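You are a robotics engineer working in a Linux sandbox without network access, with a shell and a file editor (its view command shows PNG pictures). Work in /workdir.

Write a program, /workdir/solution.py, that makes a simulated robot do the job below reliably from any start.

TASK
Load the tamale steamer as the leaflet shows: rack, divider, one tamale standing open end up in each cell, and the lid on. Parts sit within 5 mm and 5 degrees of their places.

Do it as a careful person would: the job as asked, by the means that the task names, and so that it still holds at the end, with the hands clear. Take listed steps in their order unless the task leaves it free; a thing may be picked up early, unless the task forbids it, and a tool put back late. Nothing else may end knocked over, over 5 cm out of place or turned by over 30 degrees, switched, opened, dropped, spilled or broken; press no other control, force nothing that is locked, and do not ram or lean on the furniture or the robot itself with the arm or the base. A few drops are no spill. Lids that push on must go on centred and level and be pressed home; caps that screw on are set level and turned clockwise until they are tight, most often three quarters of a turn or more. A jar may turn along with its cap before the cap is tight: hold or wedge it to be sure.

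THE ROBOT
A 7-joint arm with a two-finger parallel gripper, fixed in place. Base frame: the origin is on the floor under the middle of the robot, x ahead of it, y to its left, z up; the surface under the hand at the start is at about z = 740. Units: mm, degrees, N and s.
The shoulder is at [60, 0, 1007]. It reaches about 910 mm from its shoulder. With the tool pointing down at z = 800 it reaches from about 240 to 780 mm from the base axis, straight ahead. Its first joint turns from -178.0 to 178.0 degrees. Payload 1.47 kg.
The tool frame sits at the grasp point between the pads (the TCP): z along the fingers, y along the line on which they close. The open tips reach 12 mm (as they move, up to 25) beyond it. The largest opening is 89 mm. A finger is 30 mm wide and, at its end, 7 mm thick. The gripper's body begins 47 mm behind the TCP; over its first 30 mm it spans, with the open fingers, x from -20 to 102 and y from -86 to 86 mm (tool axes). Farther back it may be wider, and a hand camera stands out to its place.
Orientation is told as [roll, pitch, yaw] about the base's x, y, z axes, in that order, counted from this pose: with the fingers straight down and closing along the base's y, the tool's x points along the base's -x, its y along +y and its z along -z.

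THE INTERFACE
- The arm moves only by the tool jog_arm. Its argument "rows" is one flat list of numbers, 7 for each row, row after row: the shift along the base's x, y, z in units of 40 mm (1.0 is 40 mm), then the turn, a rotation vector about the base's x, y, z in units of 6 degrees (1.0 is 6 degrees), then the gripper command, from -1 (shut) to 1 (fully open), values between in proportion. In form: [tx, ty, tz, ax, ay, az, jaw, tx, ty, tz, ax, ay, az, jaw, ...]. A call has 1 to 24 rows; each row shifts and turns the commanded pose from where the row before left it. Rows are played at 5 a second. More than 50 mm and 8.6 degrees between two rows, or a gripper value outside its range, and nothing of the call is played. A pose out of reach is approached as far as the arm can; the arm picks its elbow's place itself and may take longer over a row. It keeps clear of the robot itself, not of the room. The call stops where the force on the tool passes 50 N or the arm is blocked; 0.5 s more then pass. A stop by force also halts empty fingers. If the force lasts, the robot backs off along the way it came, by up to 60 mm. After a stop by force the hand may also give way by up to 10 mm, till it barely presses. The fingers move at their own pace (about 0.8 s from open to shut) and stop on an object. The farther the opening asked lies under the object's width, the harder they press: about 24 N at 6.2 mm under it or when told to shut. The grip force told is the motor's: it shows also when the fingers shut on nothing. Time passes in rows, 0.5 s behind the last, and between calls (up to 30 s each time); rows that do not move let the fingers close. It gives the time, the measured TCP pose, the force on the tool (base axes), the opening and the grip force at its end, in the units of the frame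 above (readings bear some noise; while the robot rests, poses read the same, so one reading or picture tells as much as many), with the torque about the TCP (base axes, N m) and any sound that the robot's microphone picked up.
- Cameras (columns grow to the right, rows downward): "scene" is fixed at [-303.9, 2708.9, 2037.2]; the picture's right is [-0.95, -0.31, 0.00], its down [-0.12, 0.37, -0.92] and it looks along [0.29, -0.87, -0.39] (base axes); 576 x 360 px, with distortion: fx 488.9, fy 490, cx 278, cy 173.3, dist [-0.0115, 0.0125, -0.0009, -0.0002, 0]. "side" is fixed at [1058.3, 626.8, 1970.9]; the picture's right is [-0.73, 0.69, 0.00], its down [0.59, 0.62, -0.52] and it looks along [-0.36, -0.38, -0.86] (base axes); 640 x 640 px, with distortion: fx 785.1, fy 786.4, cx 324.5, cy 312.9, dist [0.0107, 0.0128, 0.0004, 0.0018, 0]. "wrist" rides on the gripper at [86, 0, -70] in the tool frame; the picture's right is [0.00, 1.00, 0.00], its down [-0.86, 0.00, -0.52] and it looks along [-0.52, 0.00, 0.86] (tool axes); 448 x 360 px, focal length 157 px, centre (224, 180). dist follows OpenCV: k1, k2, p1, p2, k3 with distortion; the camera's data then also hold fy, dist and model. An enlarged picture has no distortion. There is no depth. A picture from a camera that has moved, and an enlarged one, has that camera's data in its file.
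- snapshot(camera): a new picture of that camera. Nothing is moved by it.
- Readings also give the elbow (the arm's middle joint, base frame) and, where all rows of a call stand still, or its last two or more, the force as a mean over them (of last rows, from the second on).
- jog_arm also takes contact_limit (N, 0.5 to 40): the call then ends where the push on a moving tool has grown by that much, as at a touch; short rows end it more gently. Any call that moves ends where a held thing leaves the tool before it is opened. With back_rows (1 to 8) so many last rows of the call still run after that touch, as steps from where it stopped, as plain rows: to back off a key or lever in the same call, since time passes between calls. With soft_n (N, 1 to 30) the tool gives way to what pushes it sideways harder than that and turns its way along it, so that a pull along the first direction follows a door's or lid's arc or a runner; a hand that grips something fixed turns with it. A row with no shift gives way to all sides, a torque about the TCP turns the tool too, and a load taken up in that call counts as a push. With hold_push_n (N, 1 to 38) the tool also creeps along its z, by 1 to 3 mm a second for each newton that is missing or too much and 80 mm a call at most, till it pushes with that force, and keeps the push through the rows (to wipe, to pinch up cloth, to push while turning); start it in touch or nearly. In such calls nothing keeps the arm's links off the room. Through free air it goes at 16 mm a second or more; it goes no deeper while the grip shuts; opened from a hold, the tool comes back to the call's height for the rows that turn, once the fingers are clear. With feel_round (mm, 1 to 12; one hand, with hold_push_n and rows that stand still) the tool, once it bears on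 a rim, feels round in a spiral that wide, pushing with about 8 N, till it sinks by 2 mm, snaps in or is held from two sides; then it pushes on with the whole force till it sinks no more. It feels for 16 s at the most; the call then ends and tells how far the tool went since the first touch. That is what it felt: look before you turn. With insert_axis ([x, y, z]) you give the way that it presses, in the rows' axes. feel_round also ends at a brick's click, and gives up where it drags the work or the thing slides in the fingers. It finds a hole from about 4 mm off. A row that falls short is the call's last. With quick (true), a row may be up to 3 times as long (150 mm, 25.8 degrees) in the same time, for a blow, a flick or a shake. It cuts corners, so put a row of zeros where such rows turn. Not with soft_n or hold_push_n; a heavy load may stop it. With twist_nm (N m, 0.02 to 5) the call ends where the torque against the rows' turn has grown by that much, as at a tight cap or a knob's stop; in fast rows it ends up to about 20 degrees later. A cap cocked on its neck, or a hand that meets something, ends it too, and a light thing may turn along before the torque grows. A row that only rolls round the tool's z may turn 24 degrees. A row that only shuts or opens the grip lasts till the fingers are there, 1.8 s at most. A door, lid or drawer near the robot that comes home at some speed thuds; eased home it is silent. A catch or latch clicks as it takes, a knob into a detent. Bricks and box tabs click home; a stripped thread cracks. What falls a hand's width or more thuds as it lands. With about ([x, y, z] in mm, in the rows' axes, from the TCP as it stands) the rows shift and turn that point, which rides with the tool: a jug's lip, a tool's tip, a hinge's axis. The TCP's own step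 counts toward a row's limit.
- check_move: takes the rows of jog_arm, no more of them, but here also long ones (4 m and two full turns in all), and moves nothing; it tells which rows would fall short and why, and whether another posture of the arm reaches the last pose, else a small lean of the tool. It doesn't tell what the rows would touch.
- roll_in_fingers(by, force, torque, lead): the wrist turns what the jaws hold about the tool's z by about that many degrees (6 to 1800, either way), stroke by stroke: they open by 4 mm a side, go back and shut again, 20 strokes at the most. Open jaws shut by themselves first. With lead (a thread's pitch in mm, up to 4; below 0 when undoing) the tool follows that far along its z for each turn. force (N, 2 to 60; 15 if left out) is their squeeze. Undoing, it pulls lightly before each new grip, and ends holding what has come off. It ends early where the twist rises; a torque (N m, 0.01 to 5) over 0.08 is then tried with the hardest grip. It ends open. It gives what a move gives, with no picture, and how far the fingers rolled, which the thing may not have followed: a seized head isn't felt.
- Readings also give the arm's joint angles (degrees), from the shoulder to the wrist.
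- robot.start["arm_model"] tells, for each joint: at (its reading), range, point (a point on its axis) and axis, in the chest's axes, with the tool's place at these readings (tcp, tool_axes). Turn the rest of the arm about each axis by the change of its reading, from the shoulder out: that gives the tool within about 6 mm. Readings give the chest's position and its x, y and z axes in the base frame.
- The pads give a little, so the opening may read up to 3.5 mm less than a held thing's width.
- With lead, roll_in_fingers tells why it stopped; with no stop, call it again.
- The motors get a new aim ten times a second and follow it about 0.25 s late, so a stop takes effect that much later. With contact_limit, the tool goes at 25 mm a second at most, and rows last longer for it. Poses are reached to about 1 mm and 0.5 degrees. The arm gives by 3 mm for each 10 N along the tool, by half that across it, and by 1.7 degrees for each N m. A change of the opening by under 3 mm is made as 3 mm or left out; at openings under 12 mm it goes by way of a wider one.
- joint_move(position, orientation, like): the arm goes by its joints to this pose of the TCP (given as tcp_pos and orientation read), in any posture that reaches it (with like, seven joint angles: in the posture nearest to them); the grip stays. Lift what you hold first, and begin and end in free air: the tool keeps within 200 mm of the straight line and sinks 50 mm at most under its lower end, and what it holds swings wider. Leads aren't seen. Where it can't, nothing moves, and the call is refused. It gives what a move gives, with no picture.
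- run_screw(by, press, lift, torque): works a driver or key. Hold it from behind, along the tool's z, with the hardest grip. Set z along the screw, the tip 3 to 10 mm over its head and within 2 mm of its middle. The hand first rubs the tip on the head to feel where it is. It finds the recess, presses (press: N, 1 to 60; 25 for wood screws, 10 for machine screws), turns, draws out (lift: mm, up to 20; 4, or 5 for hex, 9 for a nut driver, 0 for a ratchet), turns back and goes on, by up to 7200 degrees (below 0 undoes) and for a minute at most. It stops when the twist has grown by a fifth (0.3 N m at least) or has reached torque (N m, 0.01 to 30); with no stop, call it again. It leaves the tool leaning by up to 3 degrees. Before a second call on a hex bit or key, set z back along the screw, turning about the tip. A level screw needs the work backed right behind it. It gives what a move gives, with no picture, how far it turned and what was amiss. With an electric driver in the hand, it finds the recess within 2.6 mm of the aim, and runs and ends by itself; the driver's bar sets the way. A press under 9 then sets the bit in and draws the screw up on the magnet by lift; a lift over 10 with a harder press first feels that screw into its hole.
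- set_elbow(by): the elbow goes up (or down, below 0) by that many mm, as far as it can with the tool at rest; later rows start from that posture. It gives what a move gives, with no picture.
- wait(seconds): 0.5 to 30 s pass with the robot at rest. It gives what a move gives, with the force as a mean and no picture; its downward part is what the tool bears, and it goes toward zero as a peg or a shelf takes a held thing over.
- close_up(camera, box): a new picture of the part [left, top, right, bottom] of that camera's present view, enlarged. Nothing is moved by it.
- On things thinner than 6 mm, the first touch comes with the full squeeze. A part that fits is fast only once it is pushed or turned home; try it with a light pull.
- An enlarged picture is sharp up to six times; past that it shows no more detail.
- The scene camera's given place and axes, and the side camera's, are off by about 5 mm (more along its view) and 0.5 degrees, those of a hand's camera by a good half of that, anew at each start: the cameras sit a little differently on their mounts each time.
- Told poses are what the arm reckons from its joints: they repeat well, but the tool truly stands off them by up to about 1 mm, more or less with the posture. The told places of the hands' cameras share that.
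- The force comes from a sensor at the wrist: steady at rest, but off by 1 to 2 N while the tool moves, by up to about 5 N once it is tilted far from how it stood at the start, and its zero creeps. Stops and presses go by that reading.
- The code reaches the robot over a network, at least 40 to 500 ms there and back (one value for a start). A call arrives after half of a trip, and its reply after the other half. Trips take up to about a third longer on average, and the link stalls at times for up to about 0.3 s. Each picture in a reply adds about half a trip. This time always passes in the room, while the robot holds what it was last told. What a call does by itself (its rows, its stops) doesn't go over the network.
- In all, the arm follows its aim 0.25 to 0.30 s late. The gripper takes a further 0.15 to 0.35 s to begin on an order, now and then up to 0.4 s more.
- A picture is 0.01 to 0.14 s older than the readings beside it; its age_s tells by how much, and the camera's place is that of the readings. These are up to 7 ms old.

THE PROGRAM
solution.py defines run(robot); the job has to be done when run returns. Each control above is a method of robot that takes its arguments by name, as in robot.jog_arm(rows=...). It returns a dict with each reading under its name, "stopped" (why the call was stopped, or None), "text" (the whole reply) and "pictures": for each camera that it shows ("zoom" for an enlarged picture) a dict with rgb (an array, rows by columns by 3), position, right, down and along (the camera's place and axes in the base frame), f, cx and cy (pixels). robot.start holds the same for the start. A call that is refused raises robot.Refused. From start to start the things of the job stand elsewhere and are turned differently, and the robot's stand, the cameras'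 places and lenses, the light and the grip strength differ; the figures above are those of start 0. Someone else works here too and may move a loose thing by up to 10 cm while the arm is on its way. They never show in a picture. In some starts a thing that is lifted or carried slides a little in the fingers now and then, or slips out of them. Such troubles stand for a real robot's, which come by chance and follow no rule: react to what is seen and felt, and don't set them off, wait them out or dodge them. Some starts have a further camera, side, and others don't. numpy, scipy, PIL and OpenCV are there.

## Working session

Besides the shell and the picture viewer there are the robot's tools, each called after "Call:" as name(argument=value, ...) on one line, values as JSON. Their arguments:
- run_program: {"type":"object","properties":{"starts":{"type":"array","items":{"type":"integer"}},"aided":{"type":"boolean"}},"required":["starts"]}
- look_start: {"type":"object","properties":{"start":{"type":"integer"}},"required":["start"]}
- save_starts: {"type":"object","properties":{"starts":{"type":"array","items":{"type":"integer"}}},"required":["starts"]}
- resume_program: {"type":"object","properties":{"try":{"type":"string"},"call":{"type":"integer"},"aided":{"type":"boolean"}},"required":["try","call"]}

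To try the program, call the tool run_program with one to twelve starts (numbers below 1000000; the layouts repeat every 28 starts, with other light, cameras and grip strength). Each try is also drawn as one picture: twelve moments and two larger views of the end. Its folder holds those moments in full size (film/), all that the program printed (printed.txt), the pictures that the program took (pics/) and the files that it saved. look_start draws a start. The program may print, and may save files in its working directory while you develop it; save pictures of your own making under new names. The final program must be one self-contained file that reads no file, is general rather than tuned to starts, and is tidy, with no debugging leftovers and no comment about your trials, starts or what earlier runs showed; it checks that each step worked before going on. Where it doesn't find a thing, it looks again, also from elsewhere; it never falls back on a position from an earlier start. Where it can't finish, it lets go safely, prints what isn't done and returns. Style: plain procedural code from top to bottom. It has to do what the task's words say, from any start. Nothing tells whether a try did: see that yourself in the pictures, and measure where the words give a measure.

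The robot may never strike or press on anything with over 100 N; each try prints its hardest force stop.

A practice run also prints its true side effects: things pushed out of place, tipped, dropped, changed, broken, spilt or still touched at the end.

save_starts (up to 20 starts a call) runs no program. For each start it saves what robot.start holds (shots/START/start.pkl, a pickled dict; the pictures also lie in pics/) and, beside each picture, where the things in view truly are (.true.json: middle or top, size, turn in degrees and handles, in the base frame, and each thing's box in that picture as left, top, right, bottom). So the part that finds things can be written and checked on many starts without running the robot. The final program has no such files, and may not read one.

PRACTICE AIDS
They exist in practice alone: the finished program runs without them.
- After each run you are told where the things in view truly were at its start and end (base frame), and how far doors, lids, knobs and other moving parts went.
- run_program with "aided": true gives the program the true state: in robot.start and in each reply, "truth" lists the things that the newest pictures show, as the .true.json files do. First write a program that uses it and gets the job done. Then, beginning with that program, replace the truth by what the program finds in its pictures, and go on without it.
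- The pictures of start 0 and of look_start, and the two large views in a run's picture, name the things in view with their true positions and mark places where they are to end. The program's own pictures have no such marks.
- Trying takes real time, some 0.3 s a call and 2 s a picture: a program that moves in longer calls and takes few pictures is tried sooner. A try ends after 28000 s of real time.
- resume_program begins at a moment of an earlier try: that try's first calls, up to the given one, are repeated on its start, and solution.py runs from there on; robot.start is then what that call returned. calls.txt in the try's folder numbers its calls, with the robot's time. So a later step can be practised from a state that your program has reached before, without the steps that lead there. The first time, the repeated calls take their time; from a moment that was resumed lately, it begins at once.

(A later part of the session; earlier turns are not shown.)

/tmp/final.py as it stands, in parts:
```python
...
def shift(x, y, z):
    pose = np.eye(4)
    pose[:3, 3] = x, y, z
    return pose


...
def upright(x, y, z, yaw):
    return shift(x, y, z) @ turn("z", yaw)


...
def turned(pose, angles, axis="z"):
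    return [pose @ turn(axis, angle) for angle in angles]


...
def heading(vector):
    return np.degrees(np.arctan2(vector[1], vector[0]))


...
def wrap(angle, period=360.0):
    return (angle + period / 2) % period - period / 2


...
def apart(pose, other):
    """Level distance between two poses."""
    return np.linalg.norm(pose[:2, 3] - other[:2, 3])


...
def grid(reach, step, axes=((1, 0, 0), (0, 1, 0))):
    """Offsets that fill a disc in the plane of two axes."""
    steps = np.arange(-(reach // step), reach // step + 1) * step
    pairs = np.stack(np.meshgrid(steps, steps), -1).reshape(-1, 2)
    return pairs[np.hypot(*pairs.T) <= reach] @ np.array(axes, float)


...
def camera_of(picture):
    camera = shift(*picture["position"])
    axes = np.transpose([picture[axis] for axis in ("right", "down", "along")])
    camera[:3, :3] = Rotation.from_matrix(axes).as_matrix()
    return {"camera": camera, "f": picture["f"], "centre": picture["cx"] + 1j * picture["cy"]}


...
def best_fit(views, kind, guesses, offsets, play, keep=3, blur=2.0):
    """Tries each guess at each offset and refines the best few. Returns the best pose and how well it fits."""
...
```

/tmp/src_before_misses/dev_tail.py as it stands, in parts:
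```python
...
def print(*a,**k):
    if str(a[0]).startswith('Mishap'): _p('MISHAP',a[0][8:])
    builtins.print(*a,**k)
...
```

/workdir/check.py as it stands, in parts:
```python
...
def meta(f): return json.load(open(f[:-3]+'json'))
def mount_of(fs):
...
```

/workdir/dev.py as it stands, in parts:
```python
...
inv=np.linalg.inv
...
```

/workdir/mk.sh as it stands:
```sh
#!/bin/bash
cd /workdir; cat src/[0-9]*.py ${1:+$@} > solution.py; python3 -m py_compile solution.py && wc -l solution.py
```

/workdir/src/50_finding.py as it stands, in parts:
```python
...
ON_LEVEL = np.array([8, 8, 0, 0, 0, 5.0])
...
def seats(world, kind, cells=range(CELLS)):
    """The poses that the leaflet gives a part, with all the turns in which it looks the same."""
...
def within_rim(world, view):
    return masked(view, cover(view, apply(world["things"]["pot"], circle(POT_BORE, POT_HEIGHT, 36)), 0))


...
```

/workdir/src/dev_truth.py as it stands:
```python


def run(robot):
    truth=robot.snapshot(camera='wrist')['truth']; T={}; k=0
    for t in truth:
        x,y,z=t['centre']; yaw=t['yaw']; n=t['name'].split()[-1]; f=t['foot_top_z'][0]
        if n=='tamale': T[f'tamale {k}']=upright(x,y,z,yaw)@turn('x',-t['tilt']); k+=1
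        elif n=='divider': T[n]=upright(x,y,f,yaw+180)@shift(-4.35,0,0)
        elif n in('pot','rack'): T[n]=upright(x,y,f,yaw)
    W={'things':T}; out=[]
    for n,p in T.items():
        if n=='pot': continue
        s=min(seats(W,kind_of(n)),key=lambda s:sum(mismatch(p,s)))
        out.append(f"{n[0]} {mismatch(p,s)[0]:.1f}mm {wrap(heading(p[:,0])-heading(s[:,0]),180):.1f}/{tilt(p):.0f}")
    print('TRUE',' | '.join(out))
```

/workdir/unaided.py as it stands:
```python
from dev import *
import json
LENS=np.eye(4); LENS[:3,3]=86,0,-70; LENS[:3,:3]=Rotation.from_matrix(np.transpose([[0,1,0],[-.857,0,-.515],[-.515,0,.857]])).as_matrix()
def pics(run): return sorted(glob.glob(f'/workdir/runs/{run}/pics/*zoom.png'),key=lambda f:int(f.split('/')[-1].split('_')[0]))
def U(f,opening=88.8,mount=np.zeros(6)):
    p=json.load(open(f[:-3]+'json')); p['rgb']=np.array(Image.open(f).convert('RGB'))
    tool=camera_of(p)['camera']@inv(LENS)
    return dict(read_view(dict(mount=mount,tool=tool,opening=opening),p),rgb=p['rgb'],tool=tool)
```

View /tmp/a.png

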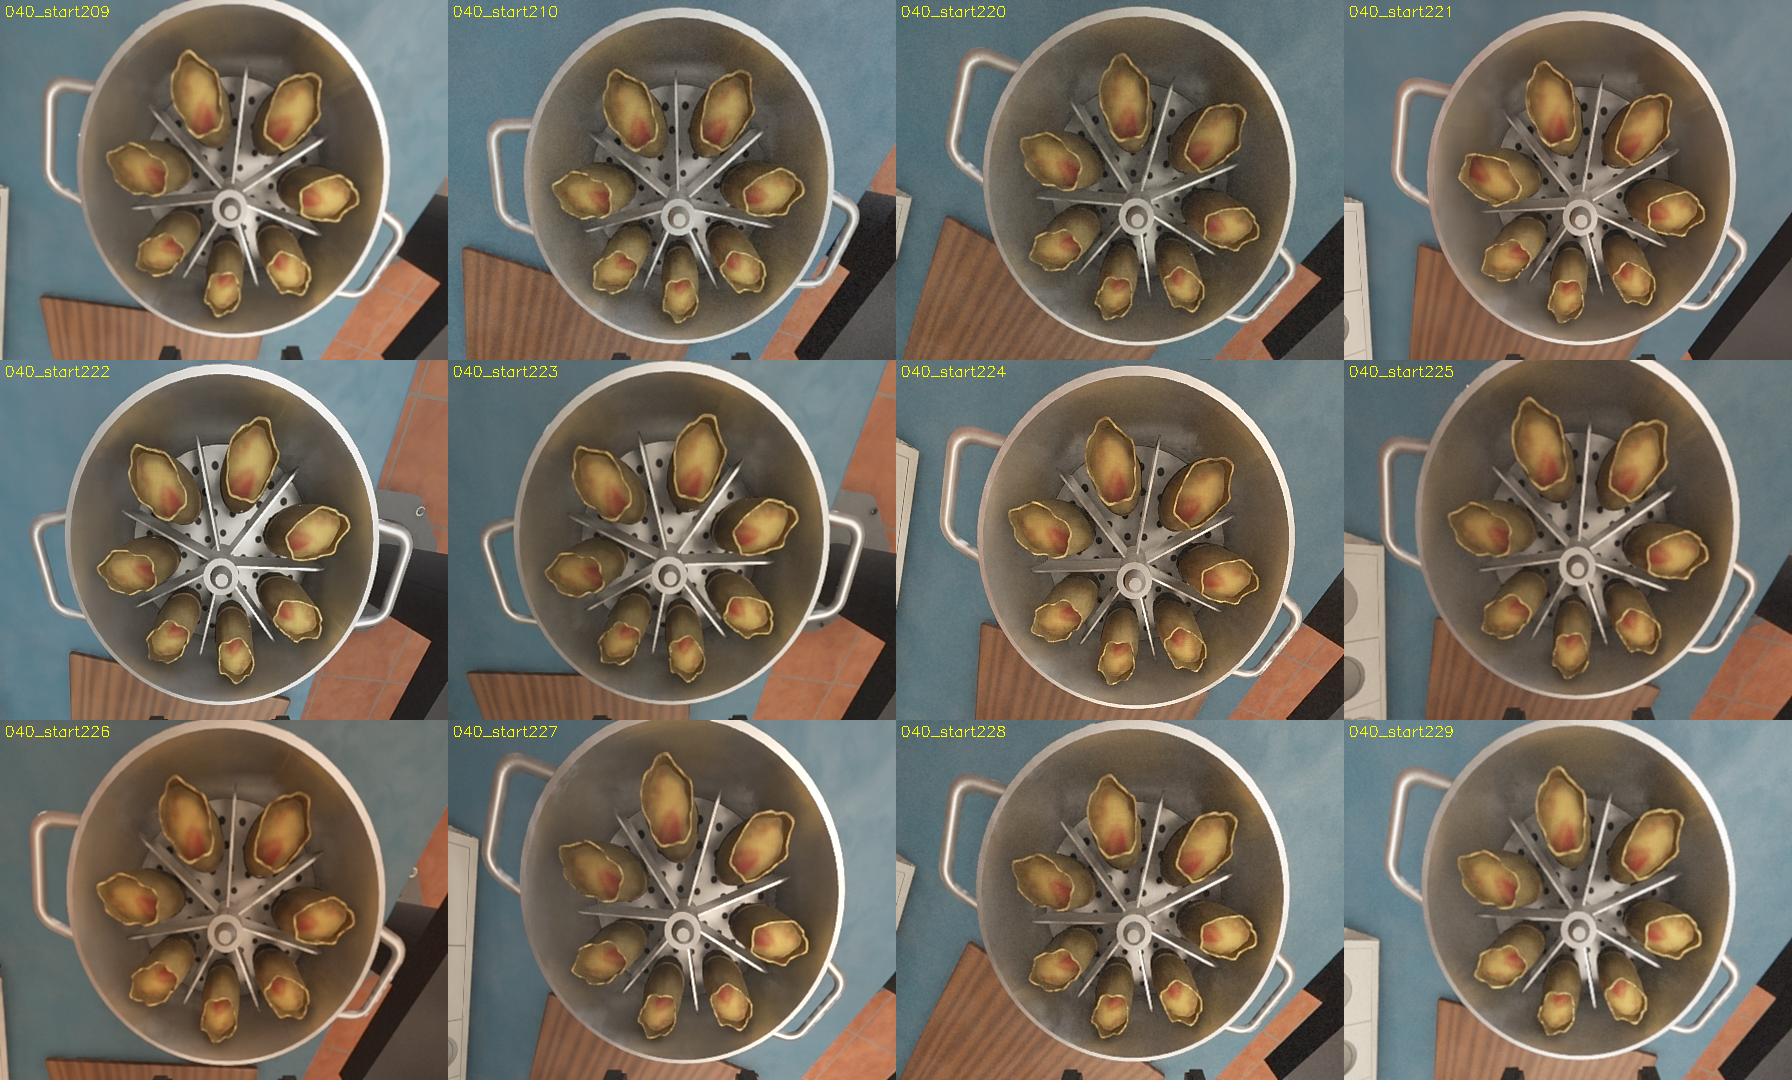

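```bash
cd /workdir; export OMP_NUM_THREADS=1 OPENBLAS_NUM_THREADS=1; cat > /tmp/c2.py <<'E'
import sys; sys.path.insert(0,'/workdir')
from check import *
POTS={209:(516,47,1),210:(448,29,8),220:(468,110,0),221:(434,49,0),222:(499,-63,5),223:(511,-51,9),224:(524,69,-2),225:(580,2,-3),226:(425,7,-1),227:(612,110,-4),228:(485,129,5),229:(492,63,-5)}
for k,(x,y,yaw) in POTS.items():
    fs=pics(f'040_start{k}'); m=mount_of(fs); W={'things':{'pot':upright(x,y,740,yaw)}}; got={}
    S=[seats(W,'tamale',[c])[0] for c in range(7)]
    for f in fs[::-1]:
        M=meta(f); tool=camera_of({**M,'rgb':np.zeros((360,448,3))})['camera']@inv(LENS)
        if not 935<tool[2,3]<972: continue
        aim=tool@shift(0,0,85); d=[min(apart(aim,s),apart(tool,s)) for s in S]; c=int(np.argmin(d))
        if d[c]>20 or c in got: continue
        v=within_rim(W,U(f,opening=60,mount=m))
        p,q=best_fit([v],'tamale',turned(S[c],[a+b for a in (0,180) for b in range(-10,11,2)]),grid(10,1.5),ON_LEVEL)
        if q>.45: got[c]=(apart(p,S[c]),wrap(heading(p[:,0])-heading(S[c][:,0]),180),q)
        if len(got)==7: break
    print(k,' | '.join(f'{got[c][0]:.1f}mm {got[c][1]:+.1f}' if c in got else '-' for c in range(7)),flush=True)
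E
timeout 570 python3 /tmp/c2.py; grep -n close_up runs/040_start220/calls.txt | tail -10; tail -3 runs/040_start220/calls.txt
```

```text
209 0.9mm -0.5 | 0.2mm -0.2 | 1.0mm -0.0 | 1.4mm -0.1 | 0.2mm -0.2 | 0.4mm -0.9 | 0.9mm -0.1
210 - | 2.3mm -1.0 | 1.9mm -0.7 | 3.7mm -0.5 | - | - | 2.2mm -1.0
220 - | - | 1.1mm -0.6 | 1.5mm +0.5 | - | 1.4mm +1.6 | -
221 2.1mm +2.0 | 1.9mm +0.3 | 2.0mm +0.5 | 1.7mm +1.8 | 1.1mm +0.9 | 1.8mm -0.8 | 0.6mm -0.3
222 1.0mm +0.1 | 1.2mm -0.4 | 1.7mm +0.6 | 1.1mm +0.2 | 0.6mm +1.0 | 1.4mm -0.4 | 1.1mm -0.5
223 1.2mm +0.2 | - | 1.8mm +1.5 | 1.2mm +0.6 | 1.3mm +0.1 | 0.3mm +0.5 | 1.6mm +0.6
224 - | - | 1.2mm +2.0 | 2.8mm +1.2 | 2.1mm +1.5 | 2.5mm +1.2 | -
225 - | - | 3.8mm +3.6 | 2.1mm +0.3 | 2.5mm +0.4 | 0.8mm +1.0 | -
226 1.5mm -0.3 | 1.4mm -0.3 | 0.6mm +0.2 | 1.1mm -0.4 | 1.6mm +0.8 | 0.9mm +0.0 | 2.3mm -0.1
227 0.9mm -0.8 | - | 1.1mm +0.7 | 1.4mm +0.6 | 1.1mm -0.2 | 0.9mm +0.4 | 1.7mm +0.3
228 - | - | 0.5mm -2.0 | 1.4mm +0.0 | 2.4mm +0.2 | 3.3mm +0.4 | 1.9mm -0.1
229 - | - | 1.9mm +0.1 | 1.4mm +0.6 | 2.6mm -0.3 | 3.0mm +0.5 | 3.2mm -0.4
652:652 1060.7 s close_up
658:658 1074.0 s close_up
666:666 1085.3 s close_up
673:673 1094.5 s close_up
675:675 1098.1 s close_up
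679:679 1105.3 s close_up
683:683 1114.5 s close_up
689:689 1122.7 s close_up
690:690 1123.1 s close_up
696:696 1134.1 s close_up
695 1133.9 s jog_arm
696 1134.1 s close_up
697 1135.4 s jog_arm
```

```bash
cd /workdir; export OMP_NUM_THREADS=1 OPENBLAS_NUM_THREADS=1; sed -i 's/935<tool\[2,3\]<972/925<tool[2,3]<972/; s/if d\[c\]>20 or/if d[c]>32 or/; s/q>.45/q>.38/' /tmp/c2.py; timeout 500 python3 /tmp/c2.py; ./mk.sh src/dev_truth.py
```

```text
209 0.9mm -0.5 | 0.2mm -0.2 | 1.0mm -0.0 | 1.4mm -0.1 | 0.2mm -0.2 | 0.4mm -0.9 | 0.9mm -0.1
210 2.8mm -0.5 | 2.3mm -1.0 | 1.9mm -0.7 | 3.7mm -0.5 | 3.1mm -0.5 | 1.0mm -0.1 | 2.2mm -1.0
220 0.8mm -0.4 | 0.9mm -0.1 | 1.0mm -0.4 | 1.5mm +0.1 | 2.0mm +0.9 | 1.4mm +1.6 | 0.7mm +1.2
221 2.1mm +2.0 | 1.9mm +0.3 | 2.0mm +0.5 | 1.7mm +1.8 | 1.1mm +0.9 | 1.8mm -0.8 | 0.6mm -0.3
222 1.0mm +0.1 | 1.2mm -0.4 | 1.7mm +0.6 | 1.1mm +0.2 | 0.6mm +1.0 | 1.4mm -0.4 | 1.1mm -0.5
223 1.2mm +0.2 | 0.8mm +0.7 | 1.8mm +1.5 | 1.2mm +0.6 | 1.3mm +0.1 | 0.3mm +0.5 | 1.6mm +0.6
224 2.5mm +0.8 | 1.7mm +0.7 | 1.2mm +2.0 | 2.8mm +1.2 | 2.1mm +1.5 | 2.5mm +1.2 | 1.8mm +1.0
225 2.1mm -0.2 | 2.5mm -0.4 | 3.8mm +3.6 | 2.1mm +0.3 | 2.5mm +0.4 | 0.8mm +1.0 | 1.5mm +0.0
226 1.5mm -0.3 | 1.4mm -0.3 | 0.6mm +0.2 | 1.1mm -0.4 | 1.6mm +0.8 | 0.9mm +0.0 | 2.3mm -0.1
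227 1.3mm +1.3 | 1.5mm +0.0 | 1.1mm +0.7 | 1.4mm +0.6 | 1.1mm -0.2 | 0.9mm +0.4 | 1.7mm +0.3
228 2.7mm -1.1 | 2.7mm -0.4 | 0.5mm -2.0 | 1.4mm +0.0 | 2.4mm +0.2 | 3.3mm +0.4 | 1.9mm -0.1
229 2.8mm -1.4 | - | 1.9mm +0.1 | 1.4mm +0.6 | 2.6mm -0.3 | 3.0mm +0.5 | 3.2mm -0.4
1649 solution.py
```

Call:
resume_program(try="040_start220", call=658, aided=true)

```text
start 220: the program ran to its end; ended at 1075 s after 1 calls; force stops 0; side effects: none; picture: runs/041_start220/film.png
truly, at the start (base frame, mm): steamer pot middle [468.0, 110.0, 819.0], turned 0.0 degrees; steamer rack middle [412.0, -121.0, 814.0], turned -86.0 degrees; steamer divider middle [718.0, -34.0, 796.0], turned -85.0 degrees; husk tamale middle [439.0, 531.0, 768.0], turned -94.0 degrees; husk tamale middle [434.0, 454.0, 768.0], turned -94.0 degrees; husk tamale middle [428.0, 376.0, 768.0], turned -94.0 degrees; husk tamale middle [423.0, 298.0, 768.0], turned -94.0 degrees; husk tamale middle [584.0, 482.0, 768.0], turned -94.0 degrees; husk tamale middle [579.0, 404.0, 768.0], turned -94.0 degrees; husk tamale middle [573.0, 326.0, 768.0], turned -94.0 degrees; steamer lid middle [437.0, -414.0, 766.0], turned 28.0 degrees
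truly, at the end (base frame, mm): steamer pot middle [468.0, 110.0, 819.0], turned 0.0 degrees; steamer rack middle [469.0, 110.0, 818.0], turned -1.0 degrees; steamer divider middle [467.0, 113.0, 826.0], turned -52.0 degrees; husk tamale middle [409.0, 84.0, 827.0], turned -154.0 degrees; husk tamale middle [455.0, 172.0, 827.0], turned 103.0 degrees; husk tamale middle [510.0, 160.0, 827.0], turned 51.0 degrees; husk tamale middle [532.0, 108.0, 827.0], turned 0.0 degrees; husk tamale middle [507.0, 59.0, 827.0], turned -51.0 degrees; husk tamale middle [452.0, 47.0, 827.0], turned -102.0 degrees; husk tamale middle [411.0, 139.0, 827.0], turned 154.0 degrees; steamer lid middle [437.0, -414.0, 766.0], turned 28.0 degrees; tamale board middle [506.0, 409.0, 746.0], turned -94.0 degrees
TRUE r 1.0mm -1.0/0 | d 1.7mm -0.6/0 | t 2.2mm 0.3/0 | t 1.3mm 0.1/0 | t 2.1mm -0.4/0 | t 2.0mm 0.0/0 | t 1.3mm 0.4/0 | t 1.9mm 0.9/0 | t 1.4mm -0.3/0
```

```bash
cd /workdir; ./mk.sh; cmp solution.py /tmp/final_v3.py && echo restored
```

```text
1634 solution.py
restored
```

```bash
cd /workdir; cmp solution.py runs/040_start229/solution.py && echo "same as tested"; grep -nE "print\(|open\(|truth|pickle|imwrite|debug|TODO|trial|^import|^from" solution.py; awk 'length>120' solution.py | wc -l; cat runs/040_start*/printed.txt | sort | uniq -c; grep -lc "slipped" runs/040_start*/printed.txt | wc -l
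```

```text
same as tested
7:import warnings
8:from contextlib import suppress
9:from itertools import product
11:import cv2
12:import numpy as np
13:from numpy.linalg import inv
14:from scipy.optimize import least_squares
15:from scipy.spatial import ConvexHull
16:from scipy.spatial.transform import Rotation
1607:            print(f"Mishap: {mishap}.")
1632:        print("The steamer is loaded.")
1634:        print(f"Stopped, as {mishap}. Not done: {', '.join(left)}.")
0
      1 Mishap: the arm was stopped on its way.
      2 Mishap: the fingers touched something on their way to the tamale.
      2 Mishap: the rack slipped out of the fingers.
      1 Mishap: the tamale has moved.
      2 Mishap: the tamale is not where it should be.
     14 Mishap: the tamale slipped out of the fingers.
     12 The steamer is loaded.
6
```

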